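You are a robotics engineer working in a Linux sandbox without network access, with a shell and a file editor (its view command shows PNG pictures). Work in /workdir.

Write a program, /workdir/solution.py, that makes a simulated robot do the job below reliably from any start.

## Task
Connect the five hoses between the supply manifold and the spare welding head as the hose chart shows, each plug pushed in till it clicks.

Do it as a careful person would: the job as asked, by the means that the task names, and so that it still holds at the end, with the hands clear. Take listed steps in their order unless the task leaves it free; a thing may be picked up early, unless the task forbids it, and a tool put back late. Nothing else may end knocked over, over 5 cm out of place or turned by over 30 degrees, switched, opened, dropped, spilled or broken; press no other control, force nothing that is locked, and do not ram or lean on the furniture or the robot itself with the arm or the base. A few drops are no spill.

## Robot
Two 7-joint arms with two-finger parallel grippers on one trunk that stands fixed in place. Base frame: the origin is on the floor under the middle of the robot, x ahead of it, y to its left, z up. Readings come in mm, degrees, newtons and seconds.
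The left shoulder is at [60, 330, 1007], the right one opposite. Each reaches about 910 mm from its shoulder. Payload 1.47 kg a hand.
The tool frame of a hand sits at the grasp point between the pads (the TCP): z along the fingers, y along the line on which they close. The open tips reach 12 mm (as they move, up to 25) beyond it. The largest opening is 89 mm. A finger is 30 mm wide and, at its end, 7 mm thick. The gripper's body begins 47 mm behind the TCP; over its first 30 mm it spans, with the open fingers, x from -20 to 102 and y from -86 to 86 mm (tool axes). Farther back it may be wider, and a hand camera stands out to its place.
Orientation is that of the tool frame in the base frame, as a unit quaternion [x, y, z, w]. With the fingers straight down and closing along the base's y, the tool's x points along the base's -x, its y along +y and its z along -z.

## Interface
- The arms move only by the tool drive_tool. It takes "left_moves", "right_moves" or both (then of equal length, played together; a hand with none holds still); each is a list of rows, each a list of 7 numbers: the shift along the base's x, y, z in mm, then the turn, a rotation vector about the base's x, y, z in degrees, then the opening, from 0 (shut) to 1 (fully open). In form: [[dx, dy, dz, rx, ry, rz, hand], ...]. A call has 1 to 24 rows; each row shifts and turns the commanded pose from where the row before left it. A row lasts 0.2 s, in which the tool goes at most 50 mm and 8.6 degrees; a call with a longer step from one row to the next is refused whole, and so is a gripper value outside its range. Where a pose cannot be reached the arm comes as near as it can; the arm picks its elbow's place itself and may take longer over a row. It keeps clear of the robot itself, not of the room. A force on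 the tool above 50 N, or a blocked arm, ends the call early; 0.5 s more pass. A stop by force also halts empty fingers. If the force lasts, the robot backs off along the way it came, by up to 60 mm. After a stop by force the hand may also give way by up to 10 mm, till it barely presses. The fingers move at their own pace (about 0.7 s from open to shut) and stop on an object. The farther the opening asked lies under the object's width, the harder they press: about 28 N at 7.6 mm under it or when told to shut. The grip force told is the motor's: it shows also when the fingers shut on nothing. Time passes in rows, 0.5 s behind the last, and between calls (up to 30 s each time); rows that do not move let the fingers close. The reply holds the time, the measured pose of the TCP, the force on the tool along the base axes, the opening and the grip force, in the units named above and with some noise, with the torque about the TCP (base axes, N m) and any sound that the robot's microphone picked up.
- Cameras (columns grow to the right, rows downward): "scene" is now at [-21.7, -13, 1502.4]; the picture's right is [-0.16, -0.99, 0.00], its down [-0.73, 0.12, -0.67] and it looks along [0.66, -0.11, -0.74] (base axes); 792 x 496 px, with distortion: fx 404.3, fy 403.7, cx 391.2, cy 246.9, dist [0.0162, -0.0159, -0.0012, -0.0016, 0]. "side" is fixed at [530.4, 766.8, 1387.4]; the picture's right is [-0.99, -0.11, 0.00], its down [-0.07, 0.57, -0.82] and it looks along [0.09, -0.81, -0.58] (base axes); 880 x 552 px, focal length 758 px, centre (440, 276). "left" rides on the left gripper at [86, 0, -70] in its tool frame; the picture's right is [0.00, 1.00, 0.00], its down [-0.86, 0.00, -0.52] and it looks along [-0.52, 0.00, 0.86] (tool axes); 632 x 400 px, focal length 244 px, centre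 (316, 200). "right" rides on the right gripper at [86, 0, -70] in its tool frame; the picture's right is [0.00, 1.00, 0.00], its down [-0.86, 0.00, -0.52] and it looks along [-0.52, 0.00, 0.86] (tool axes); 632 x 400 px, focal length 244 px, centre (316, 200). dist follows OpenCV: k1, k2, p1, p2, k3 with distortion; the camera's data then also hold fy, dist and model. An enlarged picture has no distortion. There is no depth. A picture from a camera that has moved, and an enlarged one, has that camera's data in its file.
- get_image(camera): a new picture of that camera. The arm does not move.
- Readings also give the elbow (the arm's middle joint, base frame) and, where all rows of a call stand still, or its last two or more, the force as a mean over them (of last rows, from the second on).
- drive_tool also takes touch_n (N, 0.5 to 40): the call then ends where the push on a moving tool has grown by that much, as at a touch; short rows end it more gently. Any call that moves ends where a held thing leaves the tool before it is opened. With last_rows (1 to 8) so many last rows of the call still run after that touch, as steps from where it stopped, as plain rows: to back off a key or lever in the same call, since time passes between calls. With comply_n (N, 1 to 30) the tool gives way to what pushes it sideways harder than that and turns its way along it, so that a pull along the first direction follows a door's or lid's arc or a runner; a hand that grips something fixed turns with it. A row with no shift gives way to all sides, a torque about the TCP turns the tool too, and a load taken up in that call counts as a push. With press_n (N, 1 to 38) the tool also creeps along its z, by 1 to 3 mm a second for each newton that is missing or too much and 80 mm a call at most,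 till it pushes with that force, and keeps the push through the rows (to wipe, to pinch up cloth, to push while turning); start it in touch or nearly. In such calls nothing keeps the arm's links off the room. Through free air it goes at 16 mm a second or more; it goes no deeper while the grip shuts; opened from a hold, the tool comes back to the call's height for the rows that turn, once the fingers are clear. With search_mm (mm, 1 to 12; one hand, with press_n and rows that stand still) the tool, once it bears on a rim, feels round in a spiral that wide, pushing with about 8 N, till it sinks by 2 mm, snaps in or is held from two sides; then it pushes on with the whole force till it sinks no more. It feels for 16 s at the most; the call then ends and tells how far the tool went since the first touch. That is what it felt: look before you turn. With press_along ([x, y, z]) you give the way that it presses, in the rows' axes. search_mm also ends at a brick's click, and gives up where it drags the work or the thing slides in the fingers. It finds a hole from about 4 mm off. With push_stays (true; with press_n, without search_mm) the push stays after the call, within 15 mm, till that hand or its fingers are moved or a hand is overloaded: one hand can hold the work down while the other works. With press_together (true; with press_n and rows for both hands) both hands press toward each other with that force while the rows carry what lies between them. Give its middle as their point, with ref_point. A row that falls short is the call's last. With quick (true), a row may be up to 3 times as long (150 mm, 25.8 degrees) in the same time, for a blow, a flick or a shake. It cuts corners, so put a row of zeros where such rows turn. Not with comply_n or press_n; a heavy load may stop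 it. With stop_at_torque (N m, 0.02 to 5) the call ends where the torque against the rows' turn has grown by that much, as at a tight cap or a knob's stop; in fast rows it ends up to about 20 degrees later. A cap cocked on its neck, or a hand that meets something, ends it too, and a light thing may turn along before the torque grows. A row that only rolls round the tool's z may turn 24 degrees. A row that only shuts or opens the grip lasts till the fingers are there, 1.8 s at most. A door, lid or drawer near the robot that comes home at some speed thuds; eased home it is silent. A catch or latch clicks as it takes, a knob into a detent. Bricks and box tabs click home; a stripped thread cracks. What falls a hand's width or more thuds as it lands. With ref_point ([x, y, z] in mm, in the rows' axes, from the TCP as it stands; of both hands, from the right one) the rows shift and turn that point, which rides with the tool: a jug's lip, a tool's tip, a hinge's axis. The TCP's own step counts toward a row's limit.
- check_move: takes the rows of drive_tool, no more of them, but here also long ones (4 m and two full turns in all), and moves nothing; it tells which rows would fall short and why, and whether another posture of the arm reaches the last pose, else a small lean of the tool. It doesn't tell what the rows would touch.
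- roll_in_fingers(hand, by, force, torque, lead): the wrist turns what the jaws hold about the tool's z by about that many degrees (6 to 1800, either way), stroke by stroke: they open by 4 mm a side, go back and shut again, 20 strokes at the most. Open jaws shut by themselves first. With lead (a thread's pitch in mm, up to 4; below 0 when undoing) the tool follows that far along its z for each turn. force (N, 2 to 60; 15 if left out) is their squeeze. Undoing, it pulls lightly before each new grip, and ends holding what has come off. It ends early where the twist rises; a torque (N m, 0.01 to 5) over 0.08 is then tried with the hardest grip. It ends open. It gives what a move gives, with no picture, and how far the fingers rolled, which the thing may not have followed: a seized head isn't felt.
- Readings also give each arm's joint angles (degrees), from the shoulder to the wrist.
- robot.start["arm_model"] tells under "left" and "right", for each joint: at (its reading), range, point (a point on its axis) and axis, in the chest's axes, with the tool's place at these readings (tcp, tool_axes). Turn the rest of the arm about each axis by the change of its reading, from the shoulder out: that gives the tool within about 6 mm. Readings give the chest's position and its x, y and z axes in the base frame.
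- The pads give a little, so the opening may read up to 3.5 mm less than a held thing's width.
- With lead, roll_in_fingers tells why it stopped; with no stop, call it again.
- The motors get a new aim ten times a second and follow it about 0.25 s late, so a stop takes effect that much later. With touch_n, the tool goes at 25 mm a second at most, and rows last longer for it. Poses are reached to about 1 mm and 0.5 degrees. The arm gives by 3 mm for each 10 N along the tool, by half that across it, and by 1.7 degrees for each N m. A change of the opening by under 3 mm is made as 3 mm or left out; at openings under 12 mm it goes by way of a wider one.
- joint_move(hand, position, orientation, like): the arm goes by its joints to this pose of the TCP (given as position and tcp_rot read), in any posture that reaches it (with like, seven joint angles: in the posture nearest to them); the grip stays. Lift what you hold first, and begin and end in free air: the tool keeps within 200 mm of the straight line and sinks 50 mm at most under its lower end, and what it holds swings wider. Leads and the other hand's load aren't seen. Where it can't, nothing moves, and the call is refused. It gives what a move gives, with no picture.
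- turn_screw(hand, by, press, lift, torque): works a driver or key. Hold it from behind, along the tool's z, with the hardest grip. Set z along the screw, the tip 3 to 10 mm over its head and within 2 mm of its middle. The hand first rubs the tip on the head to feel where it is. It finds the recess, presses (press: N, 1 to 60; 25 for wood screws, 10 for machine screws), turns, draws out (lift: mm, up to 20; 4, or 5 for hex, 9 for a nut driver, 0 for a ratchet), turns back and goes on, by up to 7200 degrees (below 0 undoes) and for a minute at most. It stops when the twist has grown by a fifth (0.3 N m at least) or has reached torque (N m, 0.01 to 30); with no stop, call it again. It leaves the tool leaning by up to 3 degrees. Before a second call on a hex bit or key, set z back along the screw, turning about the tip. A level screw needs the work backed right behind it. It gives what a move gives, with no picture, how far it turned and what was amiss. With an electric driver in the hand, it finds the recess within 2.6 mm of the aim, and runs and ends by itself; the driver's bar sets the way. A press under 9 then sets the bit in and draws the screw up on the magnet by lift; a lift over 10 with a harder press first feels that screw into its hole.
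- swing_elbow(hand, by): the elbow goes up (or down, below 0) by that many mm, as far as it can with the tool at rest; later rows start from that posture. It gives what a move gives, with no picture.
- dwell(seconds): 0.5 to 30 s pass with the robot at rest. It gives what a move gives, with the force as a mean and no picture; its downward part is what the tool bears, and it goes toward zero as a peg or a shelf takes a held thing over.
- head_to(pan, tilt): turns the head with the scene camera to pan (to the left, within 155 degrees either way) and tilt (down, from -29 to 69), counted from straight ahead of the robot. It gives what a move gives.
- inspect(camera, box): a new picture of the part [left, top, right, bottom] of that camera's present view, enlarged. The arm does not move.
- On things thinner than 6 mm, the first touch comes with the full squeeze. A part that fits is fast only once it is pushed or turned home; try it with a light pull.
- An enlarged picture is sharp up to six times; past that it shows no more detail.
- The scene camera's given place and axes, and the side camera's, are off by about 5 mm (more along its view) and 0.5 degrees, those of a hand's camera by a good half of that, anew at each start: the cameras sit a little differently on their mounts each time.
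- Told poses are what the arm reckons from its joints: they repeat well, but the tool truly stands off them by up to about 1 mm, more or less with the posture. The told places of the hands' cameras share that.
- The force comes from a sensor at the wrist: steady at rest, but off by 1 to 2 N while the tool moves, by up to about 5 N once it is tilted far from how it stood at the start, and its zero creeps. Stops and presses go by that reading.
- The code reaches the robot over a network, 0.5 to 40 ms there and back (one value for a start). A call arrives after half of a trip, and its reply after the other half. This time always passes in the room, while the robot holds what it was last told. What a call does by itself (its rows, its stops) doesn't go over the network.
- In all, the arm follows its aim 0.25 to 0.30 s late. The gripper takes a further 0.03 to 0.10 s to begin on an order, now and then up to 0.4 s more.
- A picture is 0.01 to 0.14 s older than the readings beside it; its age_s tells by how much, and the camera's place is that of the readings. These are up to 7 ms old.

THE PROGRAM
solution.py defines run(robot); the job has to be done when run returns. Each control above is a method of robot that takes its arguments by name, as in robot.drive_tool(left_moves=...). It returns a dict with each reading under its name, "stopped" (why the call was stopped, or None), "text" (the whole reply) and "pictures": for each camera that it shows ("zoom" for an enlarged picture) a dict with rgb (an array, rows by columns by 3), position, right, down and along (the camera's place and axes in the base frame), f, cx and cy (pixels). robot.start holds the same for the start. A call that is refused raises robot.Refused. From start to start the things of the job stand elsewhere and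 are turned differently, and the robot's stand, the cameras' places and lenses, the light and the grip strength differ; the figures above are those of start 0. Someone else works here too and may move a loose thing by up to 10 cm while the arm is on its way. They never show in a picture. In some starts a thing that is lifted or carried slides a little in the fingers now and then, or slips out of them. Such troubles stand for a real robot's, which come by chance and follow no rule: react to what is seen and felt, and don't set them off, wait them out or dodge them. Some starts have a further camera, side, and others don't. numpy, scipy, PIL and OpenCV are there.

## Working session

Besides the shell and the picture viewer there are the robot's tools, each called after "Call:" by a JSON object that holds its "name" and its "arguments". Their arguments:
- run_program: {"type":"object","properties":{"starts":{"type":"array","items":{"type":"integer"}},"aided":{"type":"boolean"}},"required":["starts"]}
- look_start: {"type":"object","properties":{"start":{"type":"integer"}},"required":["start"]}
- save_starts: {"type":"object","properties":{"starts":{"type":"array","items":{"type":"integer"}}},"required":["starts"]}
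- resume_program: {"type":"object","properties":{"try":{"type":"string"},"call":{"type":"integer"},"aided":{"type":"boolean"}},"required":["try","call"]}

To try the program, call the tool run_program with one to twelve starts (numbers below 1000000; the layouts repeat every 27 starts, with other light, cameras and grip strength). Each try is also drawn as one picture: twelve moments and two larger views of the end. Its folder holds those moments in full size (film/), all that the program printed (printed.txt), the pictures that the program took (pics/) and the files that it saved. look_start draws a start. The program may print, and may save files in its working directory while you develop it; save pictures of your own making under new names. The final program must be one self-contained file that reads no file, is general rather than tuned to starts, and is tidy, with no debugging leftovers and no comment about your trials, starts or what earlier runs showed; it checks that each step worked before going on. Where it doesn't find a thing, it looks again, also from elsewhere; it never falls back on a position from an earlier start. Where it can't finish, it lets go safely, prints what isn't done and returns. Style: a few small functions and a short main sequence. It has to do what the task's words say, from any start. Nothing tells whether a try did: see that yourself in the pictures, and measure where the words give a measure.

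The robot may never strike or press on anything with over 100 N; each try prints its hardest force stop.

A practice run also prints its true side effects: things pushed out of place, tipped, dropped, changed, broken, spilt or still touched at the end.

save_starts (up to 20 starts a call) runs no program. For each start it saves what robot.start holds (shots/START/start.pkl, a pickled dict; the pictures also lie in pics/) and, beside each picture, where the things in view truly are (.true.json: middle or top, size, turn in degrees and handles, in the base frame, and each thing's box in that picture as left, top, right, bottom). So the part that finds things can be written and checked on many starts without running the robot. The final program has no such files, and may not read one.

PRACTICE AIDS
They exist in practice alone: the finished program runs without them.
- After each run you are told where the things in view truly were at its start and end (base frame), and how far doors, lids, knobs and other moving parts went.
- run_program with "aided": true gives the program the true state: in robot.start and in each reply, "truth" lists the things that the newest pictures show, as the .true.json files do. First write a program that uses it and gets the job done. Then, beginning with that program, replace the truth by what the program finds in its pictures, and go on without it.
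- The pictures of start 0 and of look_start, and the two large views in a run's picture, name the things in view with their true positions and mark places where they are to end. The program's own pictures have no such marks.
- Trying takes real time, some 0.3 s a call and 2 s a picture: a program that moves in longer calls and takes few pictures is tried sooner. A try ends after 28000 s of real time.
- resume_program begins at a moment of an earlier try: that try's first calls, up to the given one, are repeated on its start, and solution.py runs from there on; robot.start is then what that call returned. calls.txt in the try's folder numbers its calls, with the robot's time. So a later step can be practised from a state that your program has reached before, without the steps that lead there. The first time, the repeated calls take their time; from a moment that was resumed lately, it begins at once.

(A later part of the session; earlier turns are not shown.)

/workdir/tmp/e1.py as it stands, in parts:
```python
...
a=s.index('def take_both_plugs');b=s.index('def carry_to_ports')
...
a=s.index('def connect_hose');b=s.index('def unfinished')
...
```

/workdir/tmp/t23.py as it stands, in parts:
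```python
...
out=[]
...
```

Call:
{"name": "run_program", "arguments": {"starts": [200,201,202,203,204,205,206,207,208,209,210,211], "aided": false}}

```text
start 200: the program ran to its end; ended at 1113 s after 443 calls; force stops 0; side effects: none; picture: runs/040_start200/film.png
truly, at the start (base frame, mm): blue hose middle [574.0, 207.0, 744.0]; blue hose plug middle [661.0, 67.0, 747.0], turned -116.0 degrees; blue hose plug middle [618.0, 48.0, 747.0], turned -14.0 degrees; red hose middle [687.0, -181.0, 744.0]; red hose plug middle [626.0, -41.0, 747.0], turned -150.0 degrees; red hose plug middle [665.0, -17.0, 747.0], turned -169.0 degrees; green hose middle [700.0, 384.0, 744.0]; green hose plug middle [697.0, 219.0, 747.0], turned -149.0 degrees; green hose plug middle [652.0, 226.0, 747.0], turned -46.0 degrees; yellow hose middle [574.0, -91.0, 744.0]; yellow hose plug middle [515.0, 63.0, 747.0], turned 136.0 degrees; yellow hose plug middle [560.0, 73.0, 747.0], turned 82.0 degrees; white hose middle [751.0, -412.0, 744.0]; white hose plug middle [600.0, -478.0, 747.0], turned 146.0 degrees; white hose plug middle [588.0, -434.0, 747.0], turned -112.0 degrees
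truly, at the end (base frame, mm): blue hose middle [586.0, 98.0, 769.0]; blue hose plug middle [718.0, -64.0, 798.0], turned 90.0 degrees; blue hose plug middle [718.0, 268.0, 798.0], turned -73.0 degrees; red hose middle [582.0, 53.0, 774.0]; red hose plug middle [718.0, -112.0, 798.0], turned -91.0 degrees; red hose plug middle [718.0, 220.0, 798.0], turned 91.0 degrees; green hose middle [628.0, 78.0, 792.0]; green hose plug middle [718.0, -160.0, 798.0], turned -91.0 degrees; green hose plug middle [718.0, 315.0, 798.0], turned 92.0 degrees; yellow hose middle [585.0, -43.0, 770.0]; yellow hose plug middle [718.0, 124.0, 798.0], turned -89.0 degrees; yellow hose plug middle [718.0, -208.0, 798.0], turned 89.0 degrees; white hose middle [615.0, -44.0, 799.0]; white hose plug middle [718.0, -256.0, 797.0], turned -65.0 degrees; white hose plug middle [718.0, 172.0, 798.0], turned -90.0 degrees
all five hoses are connected

start 201: the program ran to its end; ended at 965 s after 394 calls; force stops 0; side effects: none; picture: runs/040_start201/film.png
truly, at the start (base frame, mm): blue hose middle [706.0, 203.0, 744.0]; blue hose plug middle [705.0, 36.0, 747.0], turned -27.0 degrees; blue hose plug middle [663.0, 55.0, 747.0], turned 156.0 degrees; red hose middle [522.0, -144.0, 744.0]; red hose plug middle [517.0, 21.0, 747.0], turned 34.0 degrees; red hose plug middle [563.0, 16.0, 747.0], turned 136.0 degrees; green hose middle [488.0, 393.0, 735.0]; green hose plug middle [558.0, 246.0, 747.0], turned 20.0 degrees; green hose plug middle [514.0, 231.0, 747.0], turned 19.0 degrees; yellow hose middle [591.0, -282.0, 744.0]; yellow hose plug middle [592.0, -120.0, 747.0], turned 166.0 degrees; yellow hose plug middle [638.0, -122.0, 747.0], turned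 140.0 degrees; white hose middle [784.0, -392.0, 744.0]; white hose plug middle [625.0, -435.0, 747.0], turned 146.0 degrees; white hose plug middle [620.0, -389.0, 747.0], turned 103.0 degrees
truly, at the end (base frame, mm): blue hose middle [592.0, 97.0, 775.0]; blue hose plug middle [718.0, -64.0, 798.0], turned 90.0 degrees; blue hose plug middle [718.0, 268.0, 798.0], turned -19.0 degrees; red hose middle [584.0, 61.0, 775.0]; red hose plug middle [718.0, 220.0, 798.0], turned -89.0 degrees; red hose plug middle [718.0, -112.0, 798.0], turned 89.0 degrees; green hose middle [625.0, 79.0, 792.0]; green hose plug middle [718.0, 316.0, 798.0], turned 91.0 degrees; green hose plug middle [718.0, -160.0, 798.0], turned 88.0 degrees; yellow hose middle [586.0, -38.0, 773.0]; yellow hose plug middle [718.0, -208.0, 798.0], turned -59.0 degrees; yellow hose plug middle [718.0, 124.0, 798.0], turned -90.0 degrees; white hose middle [607.0, -44.0, 783.0]; white hose plug middle [718.0, 172.0, 798.0], turned -89.0 degrees; white hose plug middle [718.0, -256.0, 798.0], turned -99.0 degrees
all five hoses are connected

start 202: the program ran to its end; ended at 1095 s after 460 calls; force stops 0; side effects: none; picture: runs/040_start202/film.png
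truly, at the start (base frame, mm): blue hose middle [684.0, 296.0, 744.0]; blue hose plug middle [695.0, 131.0, 747.0], turned -144.0 degrees; blue hose plug middle [649.0, 135.0, 747.0], turned -41.0 degrees; red hose middle [662.0, -139.0, 744.0]; red hose plug middle [671.0, 25.0, 747.0], turned 29.0 degrees; red hose plug middle [716.0, 16.0, 747.0], turned 131.0 degrees; green hose middle [585.0, 203.0, 744.0]; green hose plug middle [586.0, 38.0, 747.0], turned -148.0 degrees; green hose plug middle [540.0, 44.0, 747.0], turned -45.0 degrees; yellow hose middle [570.0, -196.0, 744.0]; yellow hose plug middle [582.0, -32.0, 747.0], turned 28.0 degrees; yellow hose plug middle [627.0, -42.0, 747.0], turned 131.0 degrees; white hose middle [724.0, -396.0, 744.0]; white hose plug middle [564.0, -434.0, 747.0], turned 136.0 degrees; white hose plug middle [560.0, -389.0, 747.0], turned -122.0 degrees
truly, at the end (base frame, mm): blue hose middle [582.0, 98.0, 773.0]; blue hose plug middle [718.0, -64.0, 798.0], turned -91.0 degrees; blue hose plug middle [718.0, 268.0, 798.0], turned 91.0 degrees; red hose middle [589.0, 61.0, 769.0]; red hose plug middle [718.0, -112.0, 798.0], turned -64.0 degrees; red hose plug middle [718.0, 220.0, 798.0], turned -90.0 degrees; green hose middle [633.0, 77.0, 798.0]; green hose plug middle [718.0, -160.0, 798.0], turned 89.0 degrees; green hose plug middle [718.0, 316.0, 798.0], turned -89.0 degrees; yellow hose middle [583.0, -42.0, 776.0]; yellow hose plug middle [718.0, 124.0, 798.0], turned -89.0 degrees; yellow hose plug middle [718.0, -208.0, 798.0], turned 90.0 degrees; white hose middle [606.0, -41.0, 790.0]; white hose plug middle [718.0, 172.0, 798.0], turned -89.0 degrees; white hose plug middle [718.0, -256.0,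 798.0], turned -81.0 degrees
all five hoses are connected

start 203: the program ran to its end; ended at 1115 s after 459 calls; force stops 0; side effects: none; picture: runs/040_start203/film.png
truly, at the start (base frame, mm): blue hose middle [568.0, 277.0, 746.0]; blue hose plug middle [698.0, 172.0, 747.0], turned 75.0 degrees; blue hose plug middle [635.0, 122.0, 747.0], turned 72.0 degrees; red hose middle [714.0, -246.0, 744.0]; red hose plug middle [656.0, -102.0, 747.0], turned -152.0 degrees; red hose plug middle [696.0, -80.0, 747.0], turned 33.0 degrees; green hose middle [591.0, 225.0, 745.0]; green hose plug middle [572.0, 62.0, 747.0], turned 164.0 degrees; green hose plug middle [513.0, 76.0, 747.0], turned 69.0 degrees; yellow hose middle [625.0, -109.0, 744.0]; yellow hose plug middle [619.0, 42.0, 747.0], turned -168.0 degrees; yellow hose plug middle [663.0, 53.0, 747.0], turned 16.0 degrees; white hose middle [744.0, -408.0, 744.0]; white hose plug middle [582.0, -435.0, 747.0], turned -119.0 degrees; white hose plug middle [581.0, -390.0, 747.0], turned 126.0 degrees
truly, at the end (base frame, mm): blue hose middle [582.0, 98.0, 778.0]; blue hose plug middle [718.0, 268.0, 798.0], turned -88.0 degrees; blue hose plug middle [718.0, -64.0, 798.0], turned 89.0 degrees; red hose middle [592.0, 48.0, 777.0]; red hose plug middle [718.0, -112.0, 798.0], turned -91.0 degrees; red hose plug middle [718.0, 220.0, 798.0], turned 93.0 degrees; green hose middle [624.0, 78.0, 794.0]; green hose plug middle [718.0, 316.0, 798.0], turned -89.0 degrees; green hose plug middle [718.0, -160.0, 798.0], turned 89.0 degrees; yellow hose middle [587.0, -38.0, 776.0]; yellow hose plug middle [718.0, 124.0, 798.0], turned -88.0 degrees; yellow hose plug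 middle [718.0, -208.0, 798.0], turned 89.0 degrees; white hose middle [611.0, -43.0, 800.0]; white hose plug middle [718.0, -256.0, 798.0], turned -71.0 degrees; white hose plug middle [718.0, 172.0, 798.0], turned -90.0 degrees
all five hoses are connected

start 204: the program ran to its end; ended at 1364 s after 606 calls; force stops 0; side effects: none; picture: runs/040_start204/film.png
truly, at the start (base frame, mm): blue hose middle [650.0, 192.0, 744.0]; blue hose plug middle [694.0, 32.0, 747.0], turned 5.0 degrees; blue hose plug middle [647.0, 28.0, 747.0], turned 6.0 degrees; red hose middle [598.0, -118.0, 745.0]; red hose plug middle [532.0, 33.0, 747.0], turned -166.0 degrees; red hose plug middle [576.0, 45.0, 747.0], turned -164.0 degrees; green hose middle [628.0, 389.0, 744.0]; green hose plug middle [556.0, 243.0, 747.0], turned 149.0 degrees; green hose plug middle [541.0, 251.0, 747.0], turned -176.0 degrees; yellow hose middle [596.0, -203.0, 744.0]; yellow hose plug middle [537.0, -50.0, 747.0], turned -175.0 degrees; yellow hose plug middle [582.0, -39.0, 747.0], turned 17.0 degrees; white hose middle [761.0, -314.0, 744.0]; white hose plug middle [629.0, -401.0, 747.0], turned -55.0 degrees; white hose plug middle [601.0, -364.0, 747.0], turned 132.0 degrees
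truly, at the end (base frame, mm): blue hose middle [589.0, 94.0, 770.0]; blue hose plug middle [718.0, -64.0, 798.0], turned 90.0 degrees; blue hose plug middle [718.0, 268.0, 798.0], turned -78.0 degrees; red hose middle [582.0, 59.0, 770.0]; red hose plug middle [718.0, 220.0, 798.0], turned -63.0 degrees; red hose plug middle [718.0, -112.0, 798.0], turned 89.0 degrees; green hose middle [627.0, 78.0, 788.0]; green hose plug middle [718.0, -160.0, 798.0], turned -91.0 degrees; green hose plug middle [718.0, 315.0, 798.0], turned 92.0 degrees; yellow hose middle [592.0, -36.0, 773.0]; yellow hose plug middle [718.0, -208.0, 798.0], turned -74.0 degrees; yellow hose plug middle [718.0, 124.0, 798.0], turned -90.0 degrees; white hose middle [613.0, -40.0, 786.0]; white hose plug middle [718.0, -256.0, 798.0], turned -95.0 degrees; white hose plug middle [718.0, 172.0, 798.0], turned -91.0 degrees
all five hoses are connected

start 205: the program ran to its end; ended at 1155 s after 476 calls; force stops 0; side effects: none; picture: runs/040_start205/film.png
truly, at the start (base frame, mm): blue hose middle [689.0, 164.0, 748.0]; blue hose plug middle [758.0, 13.0, 747.0], turned 9.0 degrees; blue hose plug middle [713.0, 5.0, 747.0], turned 126.0 degrees; red hose middle [558.0, -142.0, 746.0]; red hose plug middle [543.0, 21.0, 747.0], turned -8.0 degrees; red hose plug middle [589.0, 13.0, 747.0], turned 170.0 degrees; green hose middle [669.0, 269.0, 744.0]; green hose plug middle [686.0, 104.0, 747.0], turned -21.0 degrees; green hose plug middle [645.0, 124.0, 747.0], turned 155.0 degrees; yellow hose middle [600.0, -232.0, 744.0]; yellow hose plug middle [540.0, -78.0, 747.0], turned 159.0 degrees; yellow hose plug middle [585.0, -67.0, 747.0], turned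 15.0 degrees; white hose middle [736.0, -346.0, 744.0]; white hose plug middle [616.0, -457.0, 747.0], turned -67.0 degrees; white hose plug middle [588.0, -421.0, 747.0], turned -77.0 degrees
truly, at the end (base frame, mm): blue hose middle [585.0, 85.0, 777.0]; blue hose plug middle [718.0, -64.0, 798.0], turned -90.0 degrees; blue hose plug middle [718.0, 268.0, 798.0], turned 90.0 degrees; red hose middle [582.0, 65.0, 770.0]; red hose plug middle [718.0, -112.0, 798.0], turned -89.0 degrees; red hose plug middle [718.0, 220.0, 798.0], turned 91.0 degrees; green hose middle [629.0, 79.0, 796.0]; green hose plug middle [718.0, -160.0, 798.0], turned -91.0 degrees; green hose plug middle [718.0, 316.0, 798.0], turned 92.0 degrees; yellow hose middle [583.0, -47.0, 780.0]; yellow hose plug middle [718.0, -208.0, 798.0], turned -95.0 degrees; yellow hose plug middle [718.0, 124.0, 798.0], turned -89.0 degrees; white hose middle [613.0, -40.0, 798.0]; white hose plug middle [718.0, -256.0, 798.0], turned 64.0 degrees; white hose plug middle [718.0, 172.0, 798.0], turned -90.0 degrees
all five hoses are connected

start 206: the program ran to its end; ended at 1098 s after 451 calls; force stops 0; side effects: none; picture: runs/040_start206/film.png
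truly, at the start (base frame, mm): blue hose middle [708.0, 357.0, 745.0]; blue hose plug middle [694.0, 191.0, 747.0], turned 171.0 degrees; blue hose plug middle [680.0, 202.0, 747.0], turned 179.0 degrees; red hose middle [713.0, -209.0, 786.0]; red hose plug middle [653.0, -84.0, 747.0], turned 32.0 degrees; red hose plug middle [693.0, -60.0, 747.0], turned 31.0 degrees; green hose middle [653.0, 316.0, 746.0]; green hose plug middle [583.0, 173.0, 749.0], turned 123.0 degrees; green hose plug middle [556.0, 186.0, 747.0], turned 141.0 degrees; yellow hose middle [626.0, -225.0, 744.0]; yellow hose plug middle [538.0, -85.0, 747.0], turned 152.0 degrees; yellow hose plug middle [581.0, -66.0, 747.0], turned 89.0 degrees; white hose middle [700.0, -384.0, 744.0]; white hose plug middle [544.0, -436.0, 747.0], turned -132.0 degrees; white hose plug middle [535.0, -390.0, 747.0], turned 165.0 degrees
truly, at the end (base frame, mm): blue hose middle [584.0, 104.0, 777.0]; blue hose plug middle [718.0, -64.0, 798.0], turned -90.0 degrees; blue hose plug middle [718.0, 268.0, 798.0], turned 91.0 degrees; red hose middle [615.0, 48.0, 778.0]; red hose plug middle [718.0, -112.0, 798.0], turned -86.0 degrees; red hose plug middle [718.0, 220.0, 797.0], turned -82.0 degrees; green hose middle [625.0, 77.0, 786.0]; green hose plug middle [718.0, 315.0, 798.0], turned -88.0 degrees; green hose plug middle [718.0, -160.0, 798.0], turned 89.0 degrees; yellow hose middle [588.0, -39.0, 774.0]; yellow hose plug middle [718.0, -208.0, 798.0], turned -41.0 degrees; yellow hose plug middle [718.0, 124.0, 798.0], turned -91.0 degrees; white hose middle [619.0, -43.0, 805.0]; white hose plug middle [718.0, -256.0, 798.0], turned -79.0 degrees; white hose plug middle [718.0, 172.0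, 798.0], turned -88.0 degrees
setback: something lies under the left hand
setback: something lies under the left hand
all five hoses are connected

start 207: the program ran to its end; ended at 1153 s after 491 calls; force stops 0; side effects: none; picture: runs/040_start207/film.png
truly, at the start (base frame, mm): blue hose middle [618.0, 164.0, 744.0]; blue hose plug middle [727.0, 43.0, 747.0], turned 28.0 degrees; blue hose plug middle [691.0, 14.0, 747.0], turned -51.0 degrees; red hose middle [670.0, -119.0, 744.0]; red hose plug middle [580.0, 19.0, 747.0], turned 136.0 degrees; red hose plug middle [621.0, 38.0, 747.0], turned 114.0 degrees; green hose middle [489.0, 298.0, 736.0]; green hose plug middle [561.0, 151.0, 747.0], turned 19.0 degrees; green hose plug middle [516.0, 136.0, 747.0], turned 20.0 degrees; yellow hose middle [538.0, -259.0, 744.0]; yellow hose plug middle [527.0, -95.0, 747.0], turned 36.0 degrees; yellow hose plug middle [573.0, -98.0, 747.0], turned 139.0 degrees; white hose middle [813.0, -355.0, 744.0]; white hose plug middle [695.0, -469.0, 747.0], turned 166.0 degrees; white hose plug middle [668.0, -432.0, 747.0], turned -91.0 degrees
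truly, at the end (base frame, mm): blue hose middle [585.0, 100.0, 768.0]; blue hose plug middle [718.0, -64.0, 798.0], turned 89.0 degrees; blue hose plug middle [718.0, 268.0, 798.0], turned -88.0 degrees; red hose middle [584.0, 58.0, 780.0]; red hose plug middle [718.0, -112.0, 798.0], turned -90.0 degrees; red hose plug middle [718.0, 220.0, 798.0], turned 92.0 degrees; green hose middle [625.0, 78.0, 795.0]; green hose plug middle [718.0, 316.0, 798.0], turned -88.0 degrees; green hose plug middle [718.0, -159.0, 798.0], turned 88.0 degrees; yellow hose middle [583.0, -42.0, 772.0]; yellow hose plug middle [718.0, 124.0, 798.0], turned -87.0 degrees; yellow hose plug middle [718.0, -208.0, 798.0], turned 89.0 degrees; white hose middle [604.0, -43.0, 785.0]; white hose plug middle [718.0, 172.0, 798.0], turned -89.0 degrees; white hose plug middle [718.0, -256.0, 798.0], turned -80.0 degrees
setback: the right hand did not arrive (stopped in row 6 (right hand): the held thing left the tool; the commanded pose is now the measured one)
setback: the left hand did not arrive (stopped in row 5 (left hand): the held thing left the tool; the commanded pose is now the measured one)
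all five hoses are connected

start 208: the program ran to its end; ended at 1812 s after 726 calls; force stops 0; side effects: none; picture: runs/040_start208/film.png
truly, at the start (base frame, mm): blue hose middle [612.0, 336.0, 744.0]; blue hose plug middle [663.0, 179.0, 747.0], turned -130.0 degrees; blue hose plug middle [618.0, 171.0, 747.0], turned -27.0 degrees; red hose middle [686.0, -54.0, 745.0]; red hose plug middle [637.0, 54.0, 747.0], turned 5.0 degrees; red hose plug middle [683.0, 58.0, 747.0], turned -175.0 degrees; green hose middle [526.0, 213.0, 744.0]; green hose plug middle [572.0, 55.0, 747.0], turned -132.0 degrees; green hose plug middle [526.0, 48.0, 747.0], turned -29.0 degrees; yellow hose middle [701.0, -172.0, 750.0]; yellow hose plug middle [653.0, -32.0, 748.0], turned 24.0 degrees; yellow hose plug middle [691.0, -7.0, 747.0], turned 11.0 degrees; white hose middle [719.0, -346.0, 744.0]; white hose plug middle [575.0, -426.0, 747.0], turned -90.0 degrees; white hose plug middle [558.0, -383.0, 747.0], turned 136.0 degrees
truly, at the end (base frame, mm): blue hose middle [590.0, 112.0, 778.0]; blue hose plug middle [718.0, 268.0, 798.0], turned -82.0 degrees; blue hose plug middle [718.0, -64.0, 798.0], turned 89.0 degrees; red hose middle [636.0, 57.0, 773.0]; red hose plug middle [718.0, -111.0, 798.0], turned -92.0 degrees; red hose plug middle [718.0, 219.0, 798.0], turned 93.0 degrees; green hose middle [626.0, 78.0, 785.0]; green hose plug middle [718.0, 315.0, 798.0], turned -87.0 degrees; green hose plug middle [718.0, -159.0, 798.0], turned 87.0 degrees; yellow hose middle [611.0, -16.0, 775.0]; yellow hose plug middle [718.0, -208.0, 797.0], turned -89.0 degrees; yellow hose plug middle [718.0, 124.0, 798.0],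 turned -89.0 degrees; white hose middle [622.0, -31.0, 770.0]; white hose plug middle [718.0, 172.0, 798.0], turned 92.0 degrees; white hose plug middle [717.0, -256.0, 798.0], turned 88.0 degrees
setback: the yellow plug slipped from the right hand
setback: the fingers closed to 0.0 mm instead of on the yellow plug
setback: the fingers closed to 0.0 mm instead of on the yellow plug
setback: the fingers closed to 0.0 mm instead of on the yellow plug
all five hoses are connected

start 209: the program ran to its end; ended at 1397 s after 558 calls; force stops 0; side effects: none; picture: runs/040_start209/film.png
truly, at the start (base frame, mm): blue hose middle [569.0, 306.0, 744.0]; blue hose plug middle [663.0, 170.0, 747.0], turned 25.0 degrees; blue hose plug middle [637.0, 160.0, 747.0], turned 32.0 degrees; red hose middle [594.0, -157.0, 744.0]; red hose plug middle [620.0, 6.0, 747.0], turned -5.0 degrees; red hose plug middle [663.0, -8.0, 747.0], turned 154.0 degrees; green hose middle [504.0, 280.0, 746.0]; green hose plug middle [535.0, 122.0, 747.0], turned -166.0 degrees; green hose plug middle [501.0, 119.0, 749.0], turned 147.0 degrees; yellow hose middle [559.0, -259.0, 748.0]; yellow hose plug middle [527.0, -99.0, 747.0], turned -175.0 degrees; yellow hose plug middle [569.0, -95.0, 747.0], turned -137.0 degrees; white hose middle [697.0, -442.0, 744.0]; white hose plug middle [533.0, -425.0, 747.0], turned 96.0 degrees; white hose plug middle [544.0, -380.0, 747.0], turned -106.0 degrees
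truly, at the end (base frame, mm): blue hose middle [583.0, 101.0, 780.0]; blue hose plug middle [718.0, -64.0, 798.0], turned -91.0 degrees; blue hose plug middle [718.0, 268.0, 798.0], turned 90.0 degrees; red hose middle [584.0, 53.0, 772.0]; red hose plug middle [718.0, -112.0, 798.0], turned -91.0 degrees; red hose plug middle [718.0, 220.0, 798.0], turned 91.0 degrees; green hose middle [626.0, 77.0, 788.0]; green hose plug middle [718.0, 315.0, 798.0], turned -88.0 degrees; green hose plug middle [718.0, -160.0, 798.0], turned 89.0 degrees; yellow hose middle [588.0, -38.0, 769.0]; yellow hose plug middle [718.0, -208.0, 798.0], turned -61.0 degrees; yellow hose plug middle [718.0, 124.0, 798.0], turned -90.0 degrees; white hose middle [616.0, -42.0, 796.0]; white hose plug middle [718.0, -256.0, 798.0], turned 52.0 degrees; white hose plug middle [718.0, 172.0, 798.0], turned -90.0 degrees
setback: no place to grip the green hose where it was seen
setback: no place to grip the green hose where it was seen
setback: the hanging green plug cannot be taken
all five hoses are connected

start 210: the program ran to its end; ended at 1066 s after 435 calls; force stops 0; side effects: none; picture: runs/040_start210/film.png
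truly, at the start (base frame, mm): blue hose middle [652.0, 204.0, 746.0]; blue hose plug middle [710.0, 49.0, 747.0], turned -167.0 degrees; blue hose plug middle [666.0, 40.0, 747.0], turned -168.0 degrees; red hose middle [668.0, -255.0, 744.0]; red hose plug middle [643.0, -92.0, 747.0], turned 41.0 degrees; red hose plug middle [689.0, -92.0, 747.0], turned 144.0 degrees; green hose middle [640.0, 276.0, 746.0]; green hose plug middle [547.0, 142.0, 747.0], turned 19.0 degrees; green hose plug middle [534.0, 152.0, 747.0], turned -34.0 degrees; yellow hose middle [498.0, -176.0, 741.0]; yellow hose plug middle [561.0, -24.0, 747.0], turned -31.0 degrees; yellow hose plug middle [600.0, -47.0, 747.0], turned -31.0 degrees; white hose middle [793.0, -340.0, 744.0]; white hose plug middle [672.0, -452.0, 747.0], turned 165.0 degrees; white hose plug middle [646.0, -415.0, 747.0], turned -92.0 degrees
truly, at the end (base frame, mm): blue hose middle [583.0, 103.0, 776.0]; blue hose plug middle [718.0, -64.0, 798.0], turned -91.0 degrees; blue hose plug middle [718.0, 268.0, 798.0], turned 91.0 degrees; red hose middle [583.0, 57.0, 775.0]; red hose plug middle [718.0, -112.0, 798.0], turned -90.0 degrees; red hose plug middle [718.0, 220.0, 798.0], turned 91.0 degrees; green hose middle [626.0, 78.0, 793.0]; green hose plug middle [718.0, -160.0, 798.0], turned -92.0 degrees; green hose plug middle [718.0, 315.0, 798.0], turned 92.0 degrees; yellow hose middle [585.0, -39.0, 771.0]; yellow hose plug middle [718.0, 124.0, 798.0], turned -83.0 degrees; yellow hose plug middle [718.0, -208.0, 798.0], turned 89.0 degrees; white hose middle [605.0, -44.0, 787.0]; white hose plug middle [718.0, 172.0, 798.0], turned -89.0 degrees; white hose plug middle [718.0, -256.0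, 798.0], turned -74.0 degrees
all five hoses are connected

start 211: the program ran to its end; ended at 1083 s after 448 calls; force stops 0; side effects: none; picture: runs/040_start211/film.png
truly, at the start (base frame, mm): blue hose middle [709.0, 254.0, 744.0]; blue hose plug middle [709.0, 86.0, 747.0], turned -27.0 degrees; blue hose plug middle [667.0, 105.0, 747.0], turned 158.0 degrees; red hose middle [591.0, -116.0, 745.0]; red hose plug middle [646.0, 38.0, 747.0], turned 153.0 degrees; red hose plug middle [688.0, 18.0, 747.0], turned 152.0 degrees; green hose middle [581.0, 372.0, 744.0]; green hose plug middle [589.0, 207.0, 747.0], turned -145.0 degrees; green hose plug middle [543.0, 211.0, 747.0], turned -42.0 degrees; yellow hose middle [561.0, -196.0, 748.0]; yellow hose plug middle [498.0, -43.0, 747.0], turned -164.0 degrees; yellow hose plug middle [543.0, -33.0, 747.0], turned -141.0 degrees; white hose middle [750.0, -348.0, 744.0]; white hose plug middle [611.0, -436.0, 747.0], turned 154.0 degrees; white hose plug middle [592.0, -394.0, 747.0], turned -103.0 degrees
truly, at the end (base frame, mm): blue hose middle [588.0, 102.0, 772.0]; blue hose plug middle [718.0, -64.0, 798.0], turned -91.0 degrees; blue hose plug middle [718.0, 268.0, 798.0], turned 91.0 degrees; red hose middle [582.0, 53.0, 778.0]; red hose plug middle [718.0, -112.0, 798.0], turned -91.0 degrees; red hose plug middle [718.0, 220.0, 798.0], turned 91.0 degrees; green hose middle [637.0, 80.0, 800.0]; green hose plug middle [718.0, -160.0, 798.0], turned 89.0 degrees; green hose plug middle [718.0, 316.0, 798.0], turned -89.0 degrees; yellow hose middle [584.0, -40.0, 774.0]; yellow hose plug middle [718.0, 124.0, 798.0], turned -89.0 degrees; yellow hose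 plug middle [718.0, -208.0, 798.0], turned 89.0 degrees; white hose middle [611.0, -40.0, 799.0]; white hose plug middle [718.0, -256.0, 798.0], turned -80.0 degrees; white hose plug middle [718.0, 172.0, 798.0], turned -90.0 degrees
all five hoses are connected
```

```bash
cd /workdir && cat > tmp/fin.py <<'E'
import sys,glob,cv2,numpy as np
run=sys.argv[1]; out=[]
for d in sorted(glob.glob(f'runs/{run}_start*')):
    fs=sorted((f for f in glob.glob(d+'/pics/*_zoom.png')),key=lambda f:int(f.split('/')[-1].split('_')[0]))[-2:]
    ims=[cv2.resize(cv2.imread(f),(400,253),interpolation=cv2.INTER_AREA)[30:190] for f in fs]
    im=np.hstack(ims); cv2.putText(im,d.split('start')[1],(3,16),0,.6,(255,255,255),2); out.append(im)
out+=[out[0]*0]*(len(out)%2)
cv2.imwrite('tmp/a.png',np.vstack([np.hstack(out[i:i+2]) for i in range(0,len(out),2)]))
E
python3 tmp/fin.py 040; tail -5 runs/040_start208/calls.txt
```

```text
722 1805.0 s drive_tool
723 1808.0 s drive_tool
724 1809.0 s dwell
725 1809.1 s inspect
726 1812.1 s drive_tool
```

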